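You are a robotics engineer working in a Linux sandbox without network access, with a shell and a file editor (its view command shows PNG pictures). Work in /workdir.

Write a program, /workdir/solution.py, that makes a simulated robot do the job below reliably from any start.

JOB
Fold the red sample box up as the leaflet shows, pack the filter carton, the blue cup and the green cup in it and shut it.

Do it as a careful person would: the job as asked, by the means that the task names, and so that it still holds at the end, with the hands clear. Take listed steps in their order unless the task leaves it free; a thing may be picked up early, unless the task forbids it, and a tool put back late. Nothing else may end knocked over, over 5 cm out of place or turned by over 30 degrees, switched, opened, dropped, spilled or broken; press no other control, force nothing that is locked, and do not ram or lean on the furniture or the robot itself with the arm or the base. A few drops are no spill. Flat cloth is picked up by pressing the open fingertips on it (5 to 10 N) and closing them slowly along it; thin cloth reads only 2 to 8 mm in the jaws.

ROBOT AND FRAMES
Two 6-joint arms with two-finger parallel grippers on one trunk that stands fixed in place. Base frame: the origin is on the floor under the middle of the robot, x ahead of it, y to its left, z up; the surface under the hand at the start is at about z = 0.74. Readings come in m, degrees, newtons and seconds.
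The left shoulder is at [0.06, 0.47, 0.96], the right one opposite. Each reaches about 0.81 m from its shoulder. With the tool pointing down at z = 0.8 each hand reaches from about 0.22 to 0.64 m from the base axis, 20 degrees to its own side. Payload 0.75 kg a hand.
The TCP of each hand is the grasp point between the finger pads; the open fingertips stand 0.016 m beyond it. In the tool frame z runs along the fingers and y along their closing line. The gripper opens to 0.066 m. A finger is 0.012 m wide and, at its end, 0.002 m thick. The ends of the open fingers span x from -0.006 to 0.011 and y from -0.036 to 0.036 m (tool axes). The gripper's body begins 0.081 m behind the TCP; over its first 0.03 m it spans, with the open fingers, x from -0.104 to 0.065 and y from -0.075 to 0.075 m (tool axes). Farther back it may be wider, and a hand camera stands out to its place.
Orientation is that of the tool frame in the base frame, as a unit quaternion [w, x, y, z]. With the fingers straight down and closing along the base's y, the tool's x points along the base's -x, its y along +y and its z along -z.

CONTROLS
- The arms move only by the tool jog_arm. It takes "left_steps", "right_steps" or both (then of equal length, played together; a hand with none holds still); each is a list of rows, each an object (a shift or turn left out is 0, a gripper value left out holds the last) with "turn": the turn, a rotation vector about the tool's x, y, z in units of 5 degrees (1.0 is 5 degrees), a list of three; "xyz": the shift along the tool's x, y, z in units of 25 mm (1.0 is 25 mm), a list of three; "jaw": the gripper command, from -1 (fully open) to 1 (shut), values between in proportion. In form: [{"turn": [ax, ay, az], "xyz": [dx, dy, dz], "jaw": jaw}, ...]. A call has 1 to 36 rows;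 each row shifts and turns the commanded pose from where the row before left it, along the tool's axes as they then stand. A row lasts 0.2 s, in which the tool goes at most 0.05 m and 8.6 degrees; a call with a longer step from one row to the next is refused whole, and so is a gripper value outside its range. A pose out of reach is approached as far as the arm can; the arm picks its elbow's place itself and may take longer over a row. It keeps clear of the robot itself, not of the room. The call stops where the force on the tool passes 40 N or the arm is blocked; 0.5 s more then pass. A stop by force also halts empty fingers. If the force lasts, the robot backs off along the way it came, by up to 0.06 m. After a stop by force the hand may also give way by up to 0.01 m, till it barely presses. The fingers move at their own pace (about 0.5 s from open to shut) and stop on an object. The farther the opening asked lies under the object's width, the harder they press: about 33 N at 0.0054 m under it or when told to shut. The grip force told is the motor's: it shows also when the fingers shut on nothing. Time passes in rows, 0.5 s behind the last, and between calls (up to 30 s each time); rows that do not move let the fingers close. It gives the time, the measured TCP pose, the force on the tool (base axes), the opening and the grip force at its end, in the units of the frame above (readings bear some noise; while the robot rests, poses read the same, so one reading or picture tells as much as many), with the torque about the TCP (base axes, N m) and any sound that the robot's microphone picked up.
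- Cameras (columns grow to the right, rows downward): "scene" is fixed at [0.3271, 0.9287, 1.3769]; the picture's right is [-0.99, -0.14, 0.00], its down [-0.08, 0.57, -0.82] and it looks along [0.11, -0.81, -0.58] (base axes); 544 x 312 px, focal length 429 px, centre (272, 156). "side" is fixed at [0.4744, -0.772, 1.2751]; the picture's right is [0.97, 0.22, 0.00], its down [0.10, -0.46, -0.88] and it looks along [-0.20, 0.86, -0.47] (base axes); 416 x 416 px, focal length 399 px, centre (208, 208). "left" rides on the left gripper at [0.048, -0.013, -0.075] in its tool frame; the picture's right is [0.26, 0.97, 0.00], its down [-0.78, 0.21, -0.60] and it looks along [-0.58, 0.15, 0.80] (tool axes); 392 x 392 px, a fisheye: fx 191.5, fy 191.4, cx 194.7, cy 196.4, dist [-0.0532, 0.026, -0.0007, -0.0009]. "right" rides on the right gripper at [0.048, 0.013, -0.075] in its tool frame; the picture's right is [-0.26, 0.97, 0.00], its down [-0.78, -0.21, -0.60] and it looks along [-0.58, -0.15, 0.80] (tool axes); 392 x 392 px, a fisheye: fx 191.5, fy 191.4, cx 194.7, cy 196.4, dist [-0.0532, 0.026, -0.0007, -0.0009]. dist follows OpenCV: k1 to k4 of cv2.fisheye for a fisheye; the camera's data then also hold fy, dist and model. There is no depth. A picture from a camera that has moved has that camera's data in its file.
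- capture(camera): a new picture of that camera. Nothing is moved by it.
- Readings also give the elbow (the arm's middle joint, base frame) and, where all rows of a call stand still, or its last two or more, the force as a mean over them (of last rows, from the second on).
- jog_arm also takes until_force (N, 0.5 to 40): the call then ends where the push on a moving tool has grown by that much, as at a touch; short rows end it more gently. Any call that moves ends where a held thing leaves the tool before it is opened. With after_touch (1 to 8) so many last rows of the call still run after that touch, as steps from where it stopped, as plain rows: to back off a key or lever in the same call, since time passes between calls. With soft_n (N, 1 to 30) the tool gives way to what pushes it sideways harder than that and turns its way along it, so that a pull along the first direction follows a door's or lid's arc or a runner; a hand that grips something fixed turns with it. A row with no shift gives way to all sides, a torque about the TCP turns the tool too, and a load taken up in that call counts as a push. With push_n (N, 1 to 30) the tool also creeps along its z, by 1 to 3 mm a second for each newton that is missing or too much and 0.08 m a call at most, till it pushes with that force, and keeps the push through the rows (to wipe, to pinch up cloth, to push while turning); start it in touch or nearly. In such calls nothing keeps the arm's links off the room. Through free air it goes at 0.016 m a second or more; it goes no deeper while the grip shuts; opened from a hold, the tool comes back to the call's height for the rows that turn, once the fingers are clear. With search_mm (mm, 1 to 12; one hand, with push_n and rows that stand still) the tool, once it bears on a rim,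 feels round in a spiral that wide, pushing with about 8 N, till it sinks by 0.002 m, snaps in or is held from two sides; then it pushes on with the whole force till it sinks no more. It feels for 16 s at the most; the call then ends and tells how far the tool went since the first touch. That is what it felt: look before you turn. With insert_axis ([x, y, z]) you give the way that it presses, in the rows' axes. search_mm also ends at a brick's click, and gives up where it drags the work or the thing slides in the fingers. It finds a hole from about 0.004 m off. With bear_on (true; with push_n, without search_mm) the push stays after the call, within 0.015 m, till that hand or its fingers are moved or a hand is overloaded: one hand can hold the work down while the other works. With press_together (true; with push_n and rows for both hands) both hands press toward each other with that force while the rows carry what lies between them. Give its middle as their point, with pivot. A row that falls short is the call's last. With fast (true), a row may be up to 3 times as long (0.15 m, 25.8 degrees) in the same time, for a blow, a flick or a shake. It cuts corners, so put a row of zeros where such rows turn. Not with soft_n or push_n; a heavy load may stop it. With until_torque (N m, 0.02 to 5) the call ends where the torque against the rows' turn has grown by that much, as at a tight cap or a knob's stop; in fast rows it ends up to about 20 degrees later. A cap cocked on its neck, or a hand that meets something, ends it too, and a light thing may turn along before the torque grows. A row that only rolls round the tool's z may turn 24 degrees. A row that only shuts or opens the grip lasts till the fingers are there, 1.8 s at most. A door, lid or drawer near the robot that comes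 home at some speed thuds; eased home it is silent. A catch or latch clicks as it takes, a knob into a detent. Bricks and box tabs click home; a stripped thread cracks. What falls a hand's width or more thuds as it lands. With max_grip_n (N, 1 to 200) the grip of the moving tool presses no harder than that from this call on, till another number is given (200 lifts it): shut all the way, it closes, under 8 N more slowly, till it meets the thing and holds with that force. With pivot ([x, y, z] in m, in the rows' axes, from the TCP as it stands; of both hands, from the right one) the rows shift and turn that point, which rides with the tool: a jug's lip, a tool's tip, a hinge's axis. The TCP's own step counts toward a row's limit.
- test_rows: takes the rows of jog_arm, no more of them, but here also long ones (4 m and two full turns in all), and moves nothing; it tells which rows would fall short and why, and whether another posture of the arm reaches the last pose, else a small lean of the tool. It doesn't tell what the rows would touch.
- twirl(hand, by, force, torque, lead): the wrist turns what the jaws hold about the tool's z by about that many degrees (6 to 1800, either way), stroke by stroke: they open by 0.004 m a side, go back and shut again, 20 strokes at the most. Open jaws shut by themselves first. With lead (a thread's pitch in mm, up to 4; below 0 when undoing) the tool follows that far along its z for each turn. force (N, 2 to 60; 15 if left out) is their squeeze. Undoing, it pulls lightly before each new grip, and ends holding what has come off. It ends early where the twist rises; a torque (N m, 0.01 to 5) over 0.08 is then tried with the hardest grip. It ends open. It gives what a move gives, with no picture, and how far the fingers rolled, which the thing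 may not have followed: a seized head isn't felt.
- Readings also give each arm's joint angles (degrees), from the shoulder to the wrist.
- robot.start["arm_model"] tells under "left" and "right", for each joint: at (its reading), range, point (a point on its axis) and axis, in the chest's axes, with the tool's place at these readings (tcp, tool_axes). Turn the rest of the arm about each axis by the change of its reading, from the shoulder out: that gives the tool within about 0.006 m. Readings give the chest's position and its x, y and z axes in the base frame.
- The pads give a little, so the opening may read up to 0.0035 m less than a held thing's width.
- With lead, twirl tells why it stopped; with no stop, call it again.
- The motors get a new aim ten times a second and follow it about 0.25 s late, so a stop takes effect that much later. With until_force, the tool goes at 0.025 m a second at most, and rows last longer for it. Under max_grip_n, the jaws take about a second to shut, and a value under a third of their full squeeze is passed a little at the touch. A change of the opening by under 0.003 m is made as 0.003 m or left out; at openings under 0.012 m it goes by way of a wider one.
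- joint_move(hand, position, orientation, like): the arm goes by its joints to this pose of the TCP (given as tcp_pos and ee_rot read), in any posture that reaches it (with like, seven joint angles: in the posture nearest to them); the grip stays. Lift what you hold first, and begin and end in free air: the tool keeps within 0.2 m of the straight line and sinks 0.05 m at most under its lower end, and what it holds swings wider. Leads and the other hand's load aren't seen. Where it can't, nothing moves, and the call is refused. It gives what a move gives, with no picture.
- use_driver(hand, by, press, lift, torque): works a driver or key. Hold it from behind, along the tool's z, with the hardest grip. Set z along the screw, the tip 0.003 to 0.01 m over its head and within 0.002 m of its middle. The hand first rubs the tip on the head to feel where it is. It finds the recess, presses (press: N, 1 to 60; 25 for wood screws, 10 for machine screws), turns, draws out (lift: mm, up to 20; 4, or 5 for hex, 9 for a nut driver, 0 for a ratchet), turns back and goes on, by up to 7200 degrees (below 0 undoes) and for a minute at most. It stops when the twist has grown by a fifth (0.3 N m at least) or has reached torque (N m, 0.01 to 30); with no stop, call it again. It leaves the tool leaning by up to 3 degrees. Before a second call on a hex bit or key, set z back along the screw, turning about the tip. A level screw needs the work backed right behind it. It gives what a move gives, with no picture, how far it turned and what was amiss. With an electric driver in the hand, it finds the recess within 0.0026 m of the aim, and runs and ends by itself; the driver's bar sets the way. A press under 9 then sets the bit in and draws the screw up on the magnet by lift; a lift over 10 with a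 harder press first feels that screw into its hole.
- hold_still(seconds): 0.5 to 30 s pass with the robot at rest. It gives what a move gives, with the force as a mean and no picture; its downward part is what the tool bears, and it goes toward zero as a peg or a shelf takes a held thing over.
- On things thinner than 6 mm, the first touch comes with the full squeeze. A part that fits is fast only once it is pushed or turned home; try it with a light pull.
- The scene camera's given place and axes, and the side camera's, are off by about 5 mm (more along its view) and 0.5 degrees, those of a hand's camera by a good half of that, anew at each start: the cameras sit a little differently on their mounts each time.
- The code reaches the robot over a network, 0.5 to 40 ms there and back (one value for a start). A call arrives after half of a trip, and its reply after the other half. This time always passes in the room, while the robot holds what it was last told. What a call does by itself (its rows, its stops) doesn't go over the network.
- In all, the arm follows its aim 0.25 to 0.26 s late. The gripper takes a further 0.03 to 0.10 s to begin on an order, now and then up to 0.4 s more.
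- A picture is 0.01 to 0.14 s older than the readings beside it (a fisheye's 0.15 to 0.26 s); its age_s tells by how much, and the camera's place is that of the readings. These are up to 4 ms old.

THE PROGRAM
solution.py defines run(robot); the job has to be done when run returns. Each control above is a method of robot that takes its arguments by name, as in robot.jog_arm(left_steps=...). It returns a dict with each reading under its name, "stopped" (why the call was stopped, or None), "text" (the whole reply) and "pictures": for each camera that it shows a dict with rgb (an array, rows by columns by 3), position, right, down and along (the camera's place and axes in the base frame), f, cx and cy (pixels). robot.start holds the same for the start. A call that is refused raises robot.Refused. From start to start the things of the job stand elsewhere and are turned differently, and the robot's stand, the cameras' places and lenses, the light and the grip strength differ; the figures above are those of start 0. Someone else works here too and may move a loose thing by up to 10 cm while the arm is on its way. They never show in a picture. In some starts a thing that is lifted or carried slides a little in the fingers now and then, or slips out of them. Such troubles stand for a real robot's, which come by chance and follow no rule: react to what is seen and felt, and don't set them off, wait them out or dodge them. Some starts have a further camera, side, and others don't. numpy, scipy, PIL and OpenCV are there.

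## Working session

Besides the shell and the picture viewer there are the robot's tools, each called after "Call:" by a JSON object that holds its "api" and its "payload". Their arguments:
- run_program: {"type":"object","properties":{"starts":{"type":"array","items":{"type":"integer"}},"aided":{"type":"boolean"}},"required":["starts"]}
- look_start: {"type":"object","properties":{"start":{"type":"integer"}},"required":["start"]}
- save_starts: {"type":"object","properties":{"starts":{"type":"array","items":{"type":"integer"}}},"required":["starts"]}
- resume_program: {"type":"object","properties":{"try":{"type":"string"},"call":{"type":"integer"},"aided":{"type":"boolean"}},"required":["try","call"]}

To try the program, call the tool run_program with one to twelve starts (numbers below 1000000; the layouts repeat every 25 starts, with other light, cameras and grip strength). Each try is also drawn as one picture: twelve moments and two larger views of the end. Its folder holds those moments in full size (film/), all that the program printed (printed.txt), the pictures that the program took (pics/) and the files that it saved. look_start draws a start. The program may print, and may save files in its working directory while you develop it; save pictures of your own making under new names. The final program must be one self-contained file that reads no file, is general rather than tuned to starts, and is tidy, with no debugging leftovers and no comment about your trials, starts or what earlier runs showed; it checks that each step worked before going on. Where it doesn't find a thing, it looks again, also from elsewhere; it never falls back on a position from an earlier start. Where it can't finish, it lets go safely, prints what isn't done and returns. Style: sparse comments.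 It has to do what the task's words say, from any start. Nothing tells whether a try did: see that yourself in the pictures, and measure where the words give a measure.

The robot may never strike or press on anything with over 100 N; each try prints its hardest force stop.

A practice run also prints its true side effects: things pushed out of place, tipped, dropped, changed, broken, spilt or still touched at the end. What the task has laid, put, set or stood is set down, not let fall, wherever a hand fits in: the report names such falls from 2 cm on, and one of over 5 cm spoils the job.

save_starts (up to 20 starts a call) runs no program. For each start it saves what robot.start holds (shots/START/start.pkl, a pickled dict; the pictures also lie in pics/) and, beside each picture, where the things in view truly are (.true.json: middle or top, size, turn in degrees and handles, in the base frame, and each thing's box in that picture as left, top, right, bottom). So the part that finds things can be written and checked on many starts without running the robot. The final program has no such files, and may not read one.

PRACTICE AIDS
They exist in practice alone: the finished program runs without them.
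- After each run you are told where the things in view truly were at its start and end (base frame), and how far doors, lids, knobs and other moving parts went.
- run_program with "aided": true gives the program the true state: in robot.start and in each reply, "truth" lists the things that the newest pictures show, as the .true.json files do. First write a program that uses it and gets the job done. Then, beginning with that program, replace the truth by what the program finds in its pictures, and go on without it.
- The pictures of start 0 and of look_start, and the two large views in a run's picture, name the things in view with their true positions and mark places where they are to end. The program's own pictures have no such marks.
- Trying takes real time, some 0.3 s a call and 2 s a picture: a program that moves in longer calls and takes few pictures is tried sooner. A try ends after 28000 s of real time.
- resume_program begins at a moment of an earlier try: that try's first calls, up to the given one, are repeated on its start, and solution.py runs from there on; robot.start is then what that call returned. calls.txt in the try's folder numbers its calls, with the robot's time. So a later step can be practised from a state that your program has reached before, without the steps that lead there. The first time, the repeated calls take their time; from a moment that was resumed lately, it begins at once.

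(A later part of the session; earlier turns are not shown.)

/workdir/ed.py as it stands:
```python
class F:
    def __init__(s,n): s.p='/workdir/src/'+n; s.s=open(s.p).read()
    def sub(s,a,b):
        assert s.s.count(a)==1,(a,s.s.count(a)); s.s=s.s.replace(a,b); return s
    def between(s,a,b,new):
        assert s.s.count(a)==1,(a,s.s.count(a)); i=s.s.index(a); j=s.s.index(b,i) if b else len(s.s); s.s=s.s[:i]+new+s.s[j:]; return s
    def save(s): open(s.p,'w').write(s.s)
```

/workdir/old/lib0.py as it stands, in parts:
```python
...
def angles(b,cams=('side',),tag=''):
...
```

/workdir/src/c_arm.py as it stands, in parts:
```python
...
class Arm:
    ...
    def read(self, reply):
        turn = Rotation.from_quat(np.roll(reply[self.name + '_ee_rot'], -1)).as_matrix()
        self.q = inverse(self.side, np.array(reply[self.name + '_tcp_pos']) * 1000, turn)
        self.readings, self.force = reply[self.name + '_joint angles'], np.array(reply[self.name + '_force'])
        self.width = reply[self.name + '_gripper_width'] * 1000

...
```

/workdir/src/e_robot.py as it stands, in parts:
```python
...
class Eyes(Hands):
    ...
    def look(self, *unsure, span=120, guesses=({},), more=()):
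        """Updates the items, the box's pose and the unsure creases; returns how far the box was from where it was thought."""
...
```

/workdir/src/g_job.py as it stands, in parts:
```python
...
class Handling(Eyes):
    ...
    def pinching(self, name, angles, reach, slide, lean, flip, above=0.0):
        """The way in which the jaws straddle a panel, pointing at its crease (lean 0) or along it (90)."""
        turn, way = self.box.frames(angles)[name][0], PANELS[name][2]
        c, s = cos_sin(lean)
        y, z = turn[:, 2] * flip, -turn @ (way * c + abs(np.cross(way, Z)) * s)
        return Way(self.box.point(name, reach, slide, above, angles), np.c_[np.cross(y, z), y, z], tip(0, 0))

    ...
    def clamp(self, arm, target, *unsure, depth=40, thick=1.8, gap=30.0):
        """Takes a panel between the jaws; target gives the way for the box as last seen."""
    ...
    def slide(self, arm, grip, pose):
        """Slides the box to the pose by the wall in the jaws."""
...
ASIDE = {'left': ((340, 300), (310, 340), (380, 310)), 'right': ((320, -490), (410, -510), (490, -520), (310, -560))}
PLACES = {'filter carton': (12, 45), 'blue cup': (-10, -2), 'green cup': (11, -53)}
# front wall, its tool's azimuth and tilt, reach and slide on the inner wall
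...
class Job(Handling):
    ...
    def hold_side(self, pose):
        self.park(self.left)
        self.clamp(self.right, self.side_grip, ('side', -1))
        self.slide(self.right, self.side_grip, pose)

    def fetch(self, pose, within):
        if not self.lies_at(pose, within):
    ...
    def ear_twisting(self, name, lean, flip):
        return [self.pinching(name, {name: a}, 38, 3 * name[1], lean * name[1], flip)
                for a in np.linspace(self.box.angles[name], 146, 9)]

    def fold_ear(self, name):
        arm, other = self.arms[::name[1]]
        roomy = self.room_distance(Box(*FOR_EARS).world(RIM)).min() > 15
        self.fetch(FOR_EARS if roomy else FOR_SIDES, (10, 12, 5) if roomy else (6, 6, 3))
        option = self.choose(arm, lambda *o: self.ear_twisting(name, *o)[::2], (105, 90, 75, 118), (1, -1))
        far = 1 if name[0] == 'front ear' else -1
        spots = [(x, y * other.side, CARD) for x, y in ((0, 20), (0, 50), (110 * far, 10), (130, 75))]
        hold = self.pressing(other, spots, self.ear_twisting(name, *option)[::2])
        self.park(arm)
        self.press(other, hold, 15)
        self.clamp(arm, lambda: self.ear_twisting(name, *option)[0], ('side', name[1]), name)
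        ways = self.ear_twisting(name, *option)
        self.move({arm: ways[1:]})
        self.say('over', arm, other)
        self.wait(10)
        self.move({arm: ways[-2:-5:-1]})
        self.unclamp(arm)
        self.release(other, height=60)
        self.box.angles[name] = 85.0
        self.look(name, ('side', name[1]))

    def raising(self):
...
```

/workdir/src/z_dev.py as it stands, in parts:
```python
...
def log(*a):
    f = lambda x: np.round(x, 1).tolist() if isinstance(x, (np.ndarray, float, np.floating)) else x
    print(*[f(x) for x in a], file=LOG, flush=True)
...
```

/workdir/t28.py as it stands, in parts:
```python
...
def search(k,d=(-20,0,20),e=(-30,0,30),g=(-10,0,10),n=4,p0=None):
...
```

```bash
cd /workdir && ./S 084_start38 10 | tail -22; ./S 085_start7 10 | head -60 | tail -44; ./S 086_start1 10 | head -45 | tail -26
```

```text
[730] roll l err [4.7,4.7,6.3] F [0,1,13] w 59.5 r err [-0.9,-0.9,0.1] F [-0,-0,21] w 0.0 feR=111 sR=82 front=93 top=59 sL=82 inner=19 feL=111
[731] roll l err [4.5,3.8,9.2] F [-14,9,17] w 59.0 r err [-0.7,-1.1,0] F [-1,-1,19] w 0.0 sR=83 top=52 sL=83 inner=36
[733] roll l err [5.3,1.1,13.9] F [-15,10,19] w 54.0 r err [-0.3,-0.6,0.1] F [0,1,24] w 0.0 sR=84 front=92 sL=84 inner=41
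[734] roll l err [6.3,-0.4,19.2] F [-17,10,22] w 47.7 r err [-0.3,-0.7,0.2] F [-1,2,20] w 0.0 feR=110 sR=85 top=50 sL=85 inner=46 feL=110
[735] roll l err [8.5,-0.8,28] F [-20,12,27] w 43.3 r err [-0.2,-0.8,0.2] F [-2,-2,17] w 0.0 feR=107 front=91 top=39 inner=64 feL=107
[736] roll l err [9,-1,29.3] F [3,-0,24] w 41.6 r err [-0.2,-0.8,0.2] F [-1,-2,19] w 0.0 feR=105 sR=86 top=32 sL=86 inner=76 feL=105
[737] roll l err [8.8,-1.7,30.2] F [4,1,21] w 36.1 r err [-0.2,-0.7,0.2] F [-2,-1,19] w 0.0 feR=101 top=22 sL=87 inner=94 feL=101
[739] roll l err [3.4,-3.6,15.4] F [1,1,6] w 28.1 r err [0.1,-0.6,0.4] F [-3,-2,18] w 0.0 feR=89 front=88 top=52 inner=98 feL=89 box [2,-1,-0]
[742] loose l err [2.8,-4.2,14.6] F [1,1,5] w 27.9 top=51
choice right [(-59.5,-70,54),(-60.86878084593362),14,90] 20.7
[749] pressed l err [1.1,-4.3,12] F [-0,2,4] w 28.2 r err [0.8,0.4,0.9] F [1,-3,29] w 0.0 sR=87 back=-1 top=68 inner=82
[750] pinched l err [-0.6,-4.8,11.2] F [3,-1,8] w 12.9 r err [3.1,0.5,0.2] F [2,-1,30] w 0.0 sR=88 front=89 top=73 sL=88 inner=98 box [-0,-3,-2]
[751] rock l err [0.6,-4.1,11.7] F [10,-7,7] w 10.8 r err [0.1,0.8,0.6] F [-0,-1,29] w 0.0 top=70 inner=105 box [-0,-3,-2] tilt 4 0.7
[753] rock l err [2.4,-4.2,12.3] F [-16,8,13] w 10.1 r err [4.3,0.7,0.4] F [2,-1,28] w 0.0 feR=91 front=90 top=69 inner=107 feL=91 box [1,-3,-2]
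[754] rock l err [0.4,-3.8,10.8] F [12,-8,5] w 8.5 r err [-1.8,0.8,-0] F [-2,-0,26] w 0.0 feR=90 front=90 top=76 inner=104 feL=90 box [1,-3,-2] tilt 6 0.7
HEARD click,click
[755] rock l err [2.9,-4,11.2] F [-14,7,12] w 8.5 r err [4.3,0.9,-0.5] F [2,-0,23] w 0.0 top=80 inner=100 box [1,-3,-2]
[756] eased l err [-0.6,-1,0.5] F [-15,8,2] w 13.7 r err [3.9,0.8,-0.7] F [1,-0,23] w 0.0 sR=89 top=83 sL=89 inner=98 box [-0,-2,-1]
[776] look fold_front d=3 err [-0.7,1.5,-0.1] front=89(89)
[776] done top=86 inner=93 box [-0,-2,0]
MARK 11 474
END 474 775.9 real 74
[794] roll l err [2.2,2.5,1.6] F [-8,6,8] w 61.6 r err [0.8,0.4,0.2] F [-1,-3,18] w 0.0 feR=99 front=91 top=54 feL=99
[795] roll l err [3.2,2.3,0.5] F [4,-1,7] w 61.6 r err [0.8,0.4,0.2] F [-1,-3,19] w 0.0 feR=96 sR=86 front=89 top=76 sL=86 feL=96
[796] roll l err [3.9,2.4,3.4] F [-10,8,8] w 61.6 r err [0.8,0.4,0.1] F [0,2,21] w 0.0 feR=98 front=91 top=74 inner=21 feL=98
[797] roll l err [1.7,1.6,1] F [-11,8,8] w 54.4 r err [0.8,0.4,0.1] F [-2,-0,21] w 0.0 feR=96 top=68 inner=45 feL=95
[798] roll l err [-0.5,-0,-0.7] F [-12,9,6] w 48.6 r err [0.8,0.5,0.1] F [-0,2,20] w 0.0 feR=93 front=90 top=69 inner=56 feL=93
[799] roll l err [0.3,-0.9,-0.2] F [-18,10,6] w 42.8 r err [0.8,0.5,0.2] F [-2,-3,17] w 0.0 feR=89 front=88 sL=87 inner=72 feL=89
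[800] roll l err [1.2,-0.5,-2.1] F [22,-12,-2] w 37.4 r err [0.7,0.4,0.2] F [-2,-3,18] w 0.0 sR=87 inner=81
[802] roll l err [1.4,-0,0.1] F [24,-12,-3] w 33.8 r err [0.7,0.4,0.2] F [-4,-3,18] w 0.0 inner=86
[802] roll l err [2.3,0,1.2] F [22,-12,-2] w 28.1 r err [0.6,0.4,0.2] F [-3,-3,17] w 0.0 front=88 inner=90
[805] loose l err [-0.7,-3.8,0.7] F [16,-9,-2] w 28.1 top=68 inner=89 box [-5,-1,0]
choice right [(-59.5,-70,54),(-60.77082286110008),14,90] 20.7
[811] pressed l err [-1.8,-5.1,0.9] F [12,-7,-2] w 28.1 r err [1.1,-1,-1.5] F [1,-5,24] w 0.0 sR=89 back=-0 top=90 sL=89 inner=66 box [-7,-1,0]
[813] pinched l err [-2.4,-4.6,0.6] F [14,-9,0] w 20.9 r err [2,-1.1,-1.6] F [0,-7,28] w 0.0 top=88 inner=75 box [-6,-3,-1]
[814] rock l err [-3.5,-4.4,2.3] F [14,-10,1] w 19.8 r err [0.9,-1.1,-1.7] F [0,-6,28] w 0.0 top=87 inner=76 box [-6,-3,-1] tilt 1 0.7
[815] rock l err [-2.1,-4.5,3.1] F [-25,12,7] w 20.5 r err [2.1,-1.1,-1.5] F [2,-6,27] w 0.0 inner=77 box [-6,-4,-1]
[817] rock l err [-2.8,-4.6,2.9] F [15,-10,0] w 19.4 r err [0.4,-0.6,-1.5] F [1,-4,29] w 0.0 top=86 inner=78 box [-6,-4,-1] tilt 2 0.7
[818] rock l err [-1.8,-4.4,3.7] F [-24,13,8] w 20.2 r err [2.3,-0.8,-1.2] F [2,-4,28] w 0.0 inner=79 box [-5,-4,-2]
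[819] eased l err [-1.7,-4.4,3.7] F [-23,12,7] w 19.8 r err [2.4,-0.8,-1.2] F [2,-4,29] w 0.0 top=85 inner=80 box [-5,-4,-2]
[819] pressed l err [-1.7,-4.4,3.7] F [-23,12,7] w 19.8 r err [2.4,-0.8,-1.2] F [2,-4,29] w 0.0  box [-5,-4,-2]
[820] pinched l err [-1.6,-4.3,3.7] F [-21,11,8] w 19.8 r err [2.4,-0.8,-1.1] F [2,-3,28] w 0.0 inner=80 box [-5,-4,-2]
[821] rock l err [-2,-4.3,3.4] F [15,-10,0] w 18.7 r err [0.4,-0.5,-1.4] F [0,-3,30] w 0.0 top=84 inner=81 box [-5,-4,-2] tilt 2 0.7
[823] rock l err [-1,-4.3,3.7] F [-22,12,6] w 19.1 r err [2.4,-0.3,-1.2] F [1,-3,28] w 0.0 inner=82 box [-5,-5,-2]
[824] rock l err [-1.8,-4,3.5] F [16,-10,-1] w 18.0 r err [0.4,-0.3,-1.1] F [0,-3,30] w 0.0 top=83 inner=83 box [-5,-4,-2] tilt 2 0.7
[825] rock l err [-1.1,-4,4] F [-23,11,6] w 18.4 r err [2.4,-0.5,-0.9] F [1,-3,28] w 0.0 inner=84 box [-5,-4,-2]
[826] eased l err [-1.1,-3.9,4] F [-5,2,6] w 18.7 r err [2.3,-0.4,-0.9] F [1,-3,28] w 0.0 top=82 box [-5,-4,-2]
[826] pressed l err [-1.1,-3.9,4] F [-5,2,6] w 18.7 r err [2.3,-0.4,-0.9] F [1,-3,28] w 0.0  box [-5,-4,-2]
[828] pinched l err [-1.2,-3.9,4.1] F [-22,12,6] w 18.4 r err [2.4,-0.4,-0.9] F [2,-4,29] w 0.0 inner=85 box [-5,-4,-2]
[829] rock l err [-2,-3.9,3.6] F [14,-9,0] w 16.9 r err [-0.2,-0.1,-0.9] F [-0,-3,30] w 0.0 top=80 inner=87 box [-5,-4,-2] tilt 3 0.7
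[830] rock l err [-0.5,-3.8,4.2] F [-3,0,9] w 17.6 r err [2.3,0,-0.8] F [2,-3,28] w 0.0 inner=88 box [-5,-4,-2]
[831] rock l err [-1.6,-3.6,3.6] F [13,-9,1] w 16.6 r err [-0.3,0.1,-0.7] F [0,-4,30] w 0.0 top=79 inner=89 box [-5,-4,-2] tilt 3 0.7
[833] rock l err [-0.8,-3.8,4.1] F [-23,11,7] w 16.9 r err [2.2,0.3,-0.8] F [1,-3,28] w 0.0  box [-5,-4,-2]
[834] eased l err [-0.7,-3.7,4.1] F [2,-2,10] w 17.3 r err [2.2,0.3,-0.8] F [2,-4,28] w 0.0 top=78 inner=90 box [-5,-4,-2]
[834] pressed l err [-0.7,-3.7,4.1] F [2,-2,10] w 17.3 r err [2.2,0.3,-0.8] F [2,-4,28] w 0.0  box [-5,-4,-2]
[835] pinched l err [-0.7,-3.8,4.1] F [13,-7,10] w 16.6 r err [2.3,0.4,-0.7] F [2,-3,30] w 0.0 top=77 inner=92 box [-5,-4,-2]
[836] rock l err [-1.5,-3.5,3.9] F [15,-10,0] w 15.1 r err [-1.1,0.4,-0.4] F [0,-3,29] w 0.0 top=76 inner=94 box [-5,-4,-2] tilt 4 0.7
[838] rock l err [-0.9,-3.5,4.2] F [-22,12,7] w 15.5 r err [2.4,0.4,-0.4] F [1,-3,29] w 0.0 sR=88 top=76 sL=88 inner=95 box [-4,-4,-2]
[839] rock l err [-1.9,-3.2,4] F [15,-10,-0] w 13.7 r err [-0.7,0.6,-0.1] F [1,-4,30] w 0.0 front=89 top=73 inner=99 box [-5,-4,-2] tilt 3 0.7
[840] rock l err [-1,-3.2,4.6] F [-22,12,7] w 13.7 r err [2.5,0.6,-0] F [1,-3,30] w 0.0 top=73 inner=100 box [-4,-4,-2]
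[842] eased l err [1,2.3,-0.5] F [-9,6,3] w 15.8 r err [2.2,0.6,-0] F [1,-4,28] w 0.0  box [-4,-5,-3]
[853] LOST fold_front err [3.5,4.6,1.9] front=90(88) top=88(72)
TROUBLE the box is not to be seen
[859] backed l err [2.4,-0.2,23.8] F [11,-7,-3] w 36.0 beL=86 sR=85 front=52 top=48 sL=84 beR=86 inner=58 box [17,-14,2]
[868] parked l err [-3,0.3,2.5] F [-8,-0,-2] w 65.9  box [17,-14,2]
[871] backed r err [0.5,-1.5,5.5] F [0,1,-8] w 65.9  box [17,-14,2]
TROUBLE stopped in row 2 (left hand): the force on the tool passed its limit at 40 N (the readings are from after the stop); the commanded pose is now the measured one
[697] backed l err [0.5,0.4,6.7] F [13,-9,-5] w 65.6 feR=87 front=52 top=27 inner=1 feL=87 box [6,-3,-3]
[705] parked l err [-1.2,1.1,3.9] F [-3,0,1] w 65.6  box [6,-3,-3]
[708] backed r err [-0.1,0.1,6.3] F [2,11,-7] w 24.0 front=52 box [1,-8,-3]
[712] parked r err [-1,-3.2,2.3] F [-3,-5,-1] w 66.0  box [1,-8,-3]
[713] look inspect d=10 err [0.7,0.6,-0] front=53(52) top=10(27) inner=16(1) sL=72(79)
[749] look inspect d=1 err [1.3,1.2,0.1] front=52(52) top=13(27) inner=14(1) sL=72(79)
choice right [(25,-40,3.0),-50,15,-90] 3.2
[782] look press d=3 err [-0.2,-0.8,0.1] top=13(27) inner=14(1) sL=72(79)
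[797] roll l err [-0,-0.3,-0.2] F [1,-2,5] w 61.6 r err [-0.2,-0.2,-0.5] F [-2,-12,12] w 0.0  box [2,2,-0]
[799] roll l err [0.1,2.4,0.5] F [-10,7,3] w 58.6 r err [0.3,0.6,-0.5] F [-0,-6,18] w 0.0 front=66 box [3,3,-0]
[801] roll l err [-0.4,1.9,-1.6] F [-11,8,2] w 55.4 r err [0.4,0.9,-0.5] F [-1,-5,18] w 0.0 feR=88 front=80 top=31 inner=2 box [3,3,-0]
[802] roll l err [0.6,4.1,-1.6] F [-13,7,2] w 58.4 r err [0.4,1.3,-0.5] F [2,-7,20] w 0.0 feR=89 front=87 top=37 inner=4 feL=90 box [3,3,-0]
[804] roll l err [1.6,4.4,-0.6] F [2,-2,8] w 61.4 r err [0.6,1.5,-0.8] F [2,-6,22] w 0.0 feR=90 top=47 inner=8 feL=93 sL=80 box [3,3,-0]
[805] roll l err [3.9,4.6,1.1] F [-5,3,8] w 61.6 r err [0.6,1.6,-0.8] F [-0,-10,20] w 0.0 feR=96 front=90 top=57 inner=12 feL=98 sL=82 box [3,3,-0]
[806] roll l err [3,4.4,-0.7] F [3,-2,7] w 61.6 r err [0.6,1.7,-0.8] F [-2,-6,20] w 0.0 feR=92 sR=87 front=86 top=81 feL=92 sL=87 box [3,3,-0]
[808] roll l err [1.1,4.4,-2.1] F [-13,8,8] w 61.4 r err [0.6,1.8,-0.8] F [-2,-10,20] w 0.0 feR=89 sR=90 top=94 inner=14 feL=89 sL=90 box [3,3,-0]
[808] roll l err [0.6,2.7,-0.8] F [-12,8,8] w 54.2 r err [0.7,1.8,-0.8] F [-3,-10,21] w 0.0 top=90 inner=26 box [3,3,-0]
[809] roll l err [-0.7,2,-1.5] F [-13,8,7] w 48.4 r err [0.7,1.8,-0.8] F [-2,-7,21] w 0.0 front=87 top=92 inner=34 box [3,3,-0]
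[810] roll l err [0.2,1,-0.3] F [-16,9,6] w 43.0 r err [0.6,1.9,-0.8] F [-2,-7,21] w 0.0 feR=90 front=88 top=97 inner=42 feL=90 box [3,3,-0]
[811] roll l err [0.5,1.4,0.6] F [25,-11,-1] w 37.9 r err [0.6,2,-0.8] F [-2,-11,22] w 0.0 inner=48 box [3,4,-0]
[812] roll l err [2.9,1.6,3.9] F [16,-6,1] w 33.4 r err [0.3,2.1,-0.6] F [-3,-8,20] w 0.0 inner=51 box [3,4,-0]
[813] roll l err [1.1,1.7,-0.1] F [23,-10,-2] w 28.7 r err [0.3,2.2,-0.6] F [-3,-7,17] w 0.0 inner=61 box [3,4,-0]
[816] loose l err [-1.6,-1.9,-0.3] F [7,-4,-0] w 28.2 top=97 inner=59 box [-3,4,1]
choice right [(-59.5,-70,54),(-57.62569106036805),14,90] 20.7
[829] pressed l err [-2.7,-3,-0] F [4,-1,-0] w 28.4 r err [1.1,-0.9,-3.1] F [1,-2,24] w 0.0  box [-4,4,1]
```

```bash
cd /workdir && for s in 38 43 37; do echo == $s; awk '/^STEP /{s=$2} s>=10 && /top=/{ if(match($0,/ top=[0-9]+ /)||match($0,/ top=[0-9]+$/)) printf "S%s:%s:%s ", s,$2,substr($0,RSTART+5,RLENGTH-5)}' runs/081_start$s/log.txt; echo; done
```

```text
== 38
S10:raised:5  S10:roll:1  S10:roll:2  S10:roll:9  S10:roll:20  S10:roll:36 S10:roll:58  S10:roll:55  S10:roll:47  S10:roll:40  S10:roll:41  S10:roll:44  S10:roll:46  S10:pinched:58  S10:rock:58  S10:rock:60  S10:pressed:61  S10:eased:70  S10:rock:72  S10:rock:74  S10:rock:76  S10:eased:81  S11:done:80  S13:done:78  S15:got:77 S21:alone:76  
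== 43
S10:raised:5  S10:roll:1  S10:roll:2  S10:roll:8  S10:roll:16  S10:roll:35 S10:roll:57  S10:roll:76  S10:roll:92  S10:roll:97  S10:roll:96  S10:roll:98  S10:pinched:71  S10:rock:80  S10:pressed:81  S10:eased:88  S10:done:89  S14:over:88  S15:got:87  S21:clamped:88 S21:alone:87  
== 37
S10:raised:5  S10:roll:1  S10:roll:2 S10:roll:9  S10:roll:19  S10:roll:37 S10:roll:57  S10:roll:83  S10:roll:93  S10:roll:97  S10:pinched:69  S10:rock:70  S10:rock:80  S10:rock:81  S10:eased:88  S10:done:89  S15:got:88  S21:clamped:89 S21:alone:88  
```

```bash
cd /workdir && cat > t50.py <<'E'
import glob,re
for d in sorted(glob.glob('runs/08[013]_start*')+glob.glob('runs/07[5-9]_start*')):
    try: L=open(d+'/log.txt').read().split('\n')
    except: continue
    st={}; step=-1; over={}; at10=None; mf=0; me=0; mz=0; mi=0; fin=None; ye=[]; xe=[]
    for l in L:
        if l.startswith('STEP'):
            step=int(l.split()[1])
            if step==10: at10=dict(st)
        if l.startswith('[') and ' look ' not in l and 'LOST' not in l:
            for k,v in re.findall(r' (\w+)=(-?\d+)(?= |$)',l): st[k]=int(v)
            if ' over ' in l and step in(4,5): over[step]=st.get('sL' if step==4 else 'sR')
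            if step==10 and ' roll ' in l:
                if st.get('top',0)<60 and st.get('inner',0)<25: mf=max(mf,st.get('front',0)); me=max(me,st.get('feL',0))
                e=[float(x) for x in re.search(r'err \[([^\]]*)\]',l)[1].split(',')]; mz=max(mz,e[2]); ye.append(e[1]); xe.append(e[0])
            if step==10: mi=max(mi,st.get('inner',0)); fin=st.get('top')
    if at10 and 'sL' in at10: print(d[5:],'over',over,'rest',at10.get('sL'),at10.get('sR'),'ears',at10.get('feL'),at10.get('feR'),'| front',mf,'ear',me,'zerr',mz,'inner',mi,'top',fin,st.get('top'), 'x',xe[1:6])
E
python3 t50.py
```

```text
077_start10 over {4: 138, 5: 140} rest 78 84 ears 87 87 | front 92 ear 101 zerr 21.4 inner 63 top 80 80 x [-0.6, -3.4, -1.5, 2.1, 3.5]
077_start15 over {4: 138, 5: 140} rest 81 85 ears 86 87 | front 92 ear 99 zerr 2.0 inner 109 top 80 80 x [0.7, -1.2, 0.9, 1.9, 1.7]
077_start16 over {4: 139, 5: 139} rest 81 83 ears 87 87 | front 92 ear 99 zerr 5.4 inner 111 top 88 86 x [0.1, -3.0, -0.7, 1.5, 1.8]
077_start3 over {4: 137, 5: 142} rest 74 80 ears 87 87 | front 92 ear 105 zerr 7.3 inner 109 top 87 87 x [1.2, -1.6, 0.0, 2.8, 3.9]
079_start0 over {4: 136, 5: 140} rest 76 85 ears 86 86 | front 92 ear 103 zerr 3.9 inner 107 top 89 88 x [0.6, -0.3, -2.1, -1.6, 2.7]
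079_start1 over {4: 138, 5: 140} rest 83 84 ears 87 87 | front 92 ear 102 zerr 4.8 inner 113 top 85 83 x [1.3, 0.2, -0.6, 0.8, 1.1]
079_start15 over {4: 138, 5: 139} rest 83 82 ears 87 87 | front 91 ear 98 zerr 1.9 inner 106 top 89 88 x [0.8, -1.0, -2.0, 1.6, 1.9]
079_start4 over {4: 139, 5: 140} rest 75 85 ears 87 87 | front 92 ear 104 zerr 6.6 inner 109 top 88 88 x [2.4, 0.8, -1.8, 0.7, 3.2]
079_start5 over {4: 138, 5: 140} rest 80 85 ears 87 87 | front 92 ear 102 zerr 2.7 inner 112 top 89 86 x [0.6, 0.1, 0.5, 1.4, 2.0]
079_start7 over {4: 131, 5: 139} rest 79 80 ears 87 87 | front 94 ear 110 zerr 32.8 inner 121 top 85 79 x [-0.1, -0.8, 0.1, 2.1, 1.9]
081_start31 over {4: 137, 5: 139} rest 81 80 ears 87 87 | front 92 ear 104 zerr 2.4 inner 111 top 87 84 x [1.9, 1.1, 0.9, 2.1, 3.1]
081_start33 over {4: 140, 5: 139} rest 85 84 ears 87 87 | front 91 ear 97 zerr 4.0 inner 110 top 89 89 x [1.1, -0.4, -3.5, -2.4, 1.9]
081_start34 over {4: 139, 5: 140} rest 79 84 ears 87 87 | front 92 ear 99 zerr 6.3 inner 109 top 89 87 x [-0.4, -1.2, -3.6, -1.7, 1.1]
081_start36 over {4: 139, 5: 139} rest 80 85 ears 87 87 | front 92 ear 99 zerr 2.5 inner 109 top 89 88 x [2.1, -0.7, -1.7, -1.4, 2.9]
081_start37 over {4: 142, 5: 141} rest 84 84 ears 87 87 | front 91 ear 97 zerr 0 inner 110 top 89 88 x [0.6, 0.0, -1.1, 1.8, 1.8]
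081_start38 over {4: 141, 5: 140} rest 84 80 ears 87 87 | front 92 ear 105 zerr 6.5 inner 122 top 81 76 x [1.7, -0.4, 0.5, 1.1, 1.3]
081_start43 over {4: 137, 5: 139} rest 76 85 ears 87 86 | front 93 ear 106 zerr 1.2 inner 110 top 89 87 x [-1.5, 0.0, -0.3, 2.3, 1.9]
081_start44 over {4: 140, 5: 141} rest 82 83 ears 87 87 | front 91 ear 97 zerr 7.1 inner 104 top 89 88 x [1.6, 0.3, -2.4, -1.2, 2.1]
083_start1 over {4: 140, 5: 140} rest 73 85 ears 87 87 | front 92 ear 106 zerr 2.3 inner 110 top 89 89 x [-1.5, 0.3, 1.2, 2.3, 4.0]
083_start31 over {4: 137, 5: 140} rest 83 81 ears 87 87 | front 92 ear 100 zerr 2.7 inner 110 top 89 89 x [0.8, 0.6, 2.0, 3.3, 4.2]
083_start33 over {4: 139, 5: 139} rest 77 84 ears 87 86 | front 92 ear 102 zerr 14.4 inner 109 top 88 88 x [1.3, 0.3, 0.9, 3.1, 3.0]
083_start34 over {4: 139, 5: 139} rest 81 83 ears 87 87 | front 92 ear 103 zerr 1.8 inner 108 top 90 90 x [0.5, -0.0, -0.2, 1.3, 2.6]
083_start37 over {4: 141, 5: 141} rest 83 84 ears 87 87 | front 91 ear 98 zerr 4.1 inner 112 top 86 86 x [-0.5, -0.1, -0.0, 1.6, 3.4]
083_start38 over {4: 137, 5: 140} rest 80 76 ears 86 86 | front 94 ear 112 zerr 32.8 inner 120 top 83 83 x [0.6, -0.5, -0.0, 1.0, 2.2]
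083_start5 over {4: 141, 5: 139} rest 82 83 ears 86 87 | front 92 ear 102 zerr 3.6 inner 111 top 89 89 x [0.8, 0.1, 1.4, 3.0, 3.3]
083_start7 over {4: 139, 5: 140} rest 83 81 ears 86 87 | front 92 ear 102 zerr 2.1 inner 117 top 87 87 x [0.9, 0.1, 0.1, 1.7, 3.2]
```

```bash
cd /workdir && for r in 083_start1 081_start43 083_start37; do echo == $r; for s in 6 7; do W=200 ./S $r $s | grep -v MARK; done; done; echo; for s in 8 9; do W=200 ./S 083_start38 $s; done
```

```text
== 083_start1
STEP 6 fold the back ears
[382] look clamp d=1 err [-0.4,-1.2,-0.2] sR=85(84)
[386] clamped r err [-0,0.5,-0.6] F [3,1,6] w 1.8 
[390] look slide d=1 err [0.4,-0.3,0.2]
choice left [105,-1] 19.2
choice right [(0,-50,3.0),-25,15,90] 12.6
[400] look press d=1 err [0.5,-0.2,0.2]
[410] look clamp d=1 err [-0.2,-1.1,0.4] sL=81(83) beL=-2(-3)
[414] clamped l err [0.8,0.1,-0.2] F [-11,17,3] w 1.9 sL=82 beL=-2
[421] over l err [2.1,0.8,0.2] F [-10,12,3] w 1.8 r err [-1,-0.9,-0.7] F [-1,-1,18] w 0.0 sL=81 beL=145
[442] look fold_ear d=1 err [-0.6,-0.1,0.1] sL=81(82) beL=86(86)
[442] done beL=86
STEP 7 fold the front ears
choice left [105,1] 7.3
choice right [(110,-10,3.0),-50,15,0] 28
[452] look press d=1 err [-0.1,-1.1,0.2]
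[463] look clamp d=2 err [-0.3,0.3,0.2] sL=73(82) feL=4(-3)
[472] clamped l err [0.9,0.4,-0.6] F [-1,3,-0] w 1.8 sL=73 feL=4
[478] over l err [0.6,1,0] F [-3,8,-0] w 1.8 r err [0.4,1,-0.7] F [-4,-4,18] w 0.0 sL=72 feL=146
[499] look fold_ear d=2 err [0.3,-1.3,0.3] sL=72(73) feL=87(87)
[499] done sL=73 feL=87
== 081_start43
STEP 6 fold the back ears
[403] look clamp d=1 err [-0.1,-0.8,0.4] sR=85(84)
[408] clamped r err [0.4,0.8,0.1] F [2,2,7] w 1.8 sR=85
[414] look slide d=2 err [0.1,-0.7,0.2]
choice left [105,-1] 19.1
choice right [(0,-20,3.0),-100,25,-90] 12.1
[427] look press d=1 err [0.5,-2.9,0.3]
[437] look clamp d=1 err [-0.1,-2.2,0.5] sL=79(82) beL=0(-1)
[444] clamped l err [0.2,0.4,-0.7] F [5,-5,1] w 1.8 sL=80 sR=84 beL=1 box [1,2,-1]
[451] over l err [5.7,1.7,-0.8] F [-9,11,4] w 1.8 r err [0.4,0.9,0] F [-4,-6,22] w 0.0 beL=143 box [1,3,-1]
[471] look fold_ear d=2 err [0.2,-1.3,0.1] sL=78(80) beL=85(85)
[471] done beL=85
STEP 7 fold the front ears
choice left [105,1] 5.6
choice right [(110,-10,3.0),-50,15,0] 28
[480] look press d=1 err [0.7,-2,0.2]
[491] look clamp d=2 err [-0.2,-0.5,0.4] sL=77(80) feL=-2(-0)
[498] clamped l err [0.3,0.7,-0.2] F [1,-2,-0] w 1.8 sL=77
[505] over l err [5.3,2.5,0.1] F [-2,9,1] w 2.0 r err [0.6,1,0.3] F [-6,-6,22] w 0.0 feL=147 sL=74 lid=1
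[524] look fold_ear d=2 err [0.4,-0.8,0] sL=75(76) feL=88(87)
[524] done feL=87 sL=76
== 083_start37
STEP 6 fold the back ears
[421] look clamp d=2 err [0.5,-0.9,0.1] sR=84(85) feR=0(-7) beR=0(-7)
[429] clamped r err [0.2,-0.7,0.2] F [-1,-1,0] w 1.8 
[436] look slide d=2 err [-0.3,-0.1,0.4] feR=0(-7) beR=0(-7)
choice left [105,-1] 17.6
choice right [(130,-75,3.0),-100,35,0] 9.8
[446] look press d=1 err [-0.3,0.5,0.1] feR=0(-7) beR=0(-7)
[458] look clamp d=1 err [0.4,-0.1,0] sL=85(84) beL=-5(-5) feR=0(-7) beR=0(-7)
[466] clamped l err [0.8,0.2,-0.5] F [6,-7,0] w 1.8 sR=84
[473] over l err [-0.4,-0.5,0.2] F [-13,15,2] w 1.8 r err [-0.7,0.2,-0.4] F [-4,-1,18] w 0.0 beL=145 back=-2 lid=1 wR=1
[493] look fold_ear d=1 err [-0.4,-0.7,0.6] sL=83(85) beL=86(86) feR=0(-7) beR=0(-7)
[493] done beL=86 back=-0 lid=0
STEP 7 fold the front ears
choice left [90,1] 7.5
choice right [(110,-10,3.0),-75,25,-90] 9.4
[506] look press d=0 err [-0.5,-0.9,0.7] feR=0(-7) beR=0(-7)
[517] look clamp d=1 err [-0,-0.7,0.9] sL=82(85) feL=-2(-5) feR=0(-7) beR=0(-7)
[525] clamped l err [-0.2,0.4,0.3] F [0,-3,0] w 1.8 sL=83 feL=-2
[532] over l err [2.8,0.9,0.4] F [10,-18,-5] w 1.8 r err [-0.2,0.3,-0.3] F [-4,-4,21] w 0.0 sL=82 feL=146
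[552] look fold_ear d=2 err [0.8,-0.3,0.5] sL=83(83) feL=87(87) feR=0(-7) beR=0(-7)
[552] done sL=83 feL=87

STEP 8 fold the back ears
choice right [90,1] 29
choice left [(130,75,3.0),-75,35,90] 14.3
[557] look press d=2 err [1,0.6,0.1]
[567] look clamp d=2 err [-0.1,0.3,0.1] sR=78(78) beR=-6(-6)
[572] clamped r err [0.5,0.4,0.5] F [-6,-4,5] w 2.0 beR=-5 sR=78
[579] over r err [-0.3,0.6,1.8] F [9,8,-6] w 1.8 l err [1.6,-2.3,0.4] F [-5,5,20] w 0.0 beR=144 back=-2 lid=1
[599] look fold_ear d=1 err [-0.4,0.1,0.5] sR=79(78) beR=87(86)
[599] done beR=86 back=-0 wL=1 lid=0
MARK 9 366
STEP 9 fold the front ears
choice right [90,-1] 3.8
choice left [(130,75,3.0),-75,35,0] 13.9
[609] look press d=2 err [-0.5,1.7,0.4]
[620] look clamp d=2 err [-0.2,1.8,0.3] sR=75(78) feR=-0(-5)
[627] clamped r err [-0.1,-0.9,-0.1] F [1,-2,3] w 1.8 sR=76 feR=0 box [0,-2,-0]
[634] over r err [-1.9,0.2,-0.2] F [-5,-6,6] w 1.8 l err [-0.2,-2.1,0.4] F [-4,5,18] w 0.0 feR=145
[654] look fold_ear d=1 err [-0.8,-0.3,0] sR=74(76) feR=85(86)
[654] done feR=86
MARK 10 395
```

```bash
cd /workdir && cp old/src_083/g_job.py src/g_job.py
python3 - <<'E'
from ed import F
f=F('g_job.py')
f.sub('''        self.clamp(self.right, self.side_grip, ('side', -1))
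        self.slide(self.right, self.side_grip, pose)
''','''        self.clamp(self.right, self.side_grip, ('side', -1))
        self.box.angles['side', -1] = UPRIGHT
        self.slide(self.right, self.side_grip, pose)
''')
f.sub('''        return [self.pinching(name, {name: a}, 38, 3 * name[1], lean * name[1], flip)
                for a in np.linspace(self.box.angles[name], 146, 9)]
''','''        side = 'side', name[1]
        return [self.pinching(name, {name: a, side: UPRIGHT} if i else {}, 38, 3 * name[1], lean * name[1], flip)
                for i, a in enumerate(np.linspace(self.box.angles[name], 146, 9))]
''')
f.sub('''        self.box.angles[name] = 85.0
        self.look(name, ('side', name[1]))
''','''        self.box.angles.update({name: 85.0, ('side', name[1]): 85.0})
        self.look(name, ('side', name[1]))
''')
f.sub('''PLACES = {''','''UPRIGHT = 88.0  # a side that leans out lifts its ears into the way of the wall top
PLACES = {''')
f.save()
E
sed -n 1,123p src/b_box.py | grep -n "def \|angles" | head -40; ./go 10 083_start38:6 083_start1:6 083_start33:6 083_start7:6
```

```text
9:def mirrored(half):
13:def make_panels():
49:    def __init__(self, x, y, yaw):
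51:        self.angles = dict.fromkeys(PANELS, 0.0)
54:    def R(self):
57:    def world(self, *point):
61:    def local(self, points):
64:    def frames(self, angles=None):
66:        angles = {**self.angles, **(angles or {})}
70:            fold = rot(np.cross(way, Z) * angles[name]) if angles[name] else np.eye(3)
74:    def stacked(self):
77:    def point(self, name, reach, slide=0.0, above=0.0, angles=None):
80:        R, t = self.frames(angles)[name]
83:    def distance(self, points):
88:def block_distance(points, low, high):
93:def redness(rgb):
98:def sight_blank(camera, box, search, prior=(30, 10)):
120:        def residual(m):
083_start38 256 256 401.6 s capture
083_start1 226 226 367.5 s capture
083_start33 328 328 505.6 s capture
083_start7 309 309 468.8 s capture
```

```bash
cd /workdir && ./go 21
```

```text
(no output)
```

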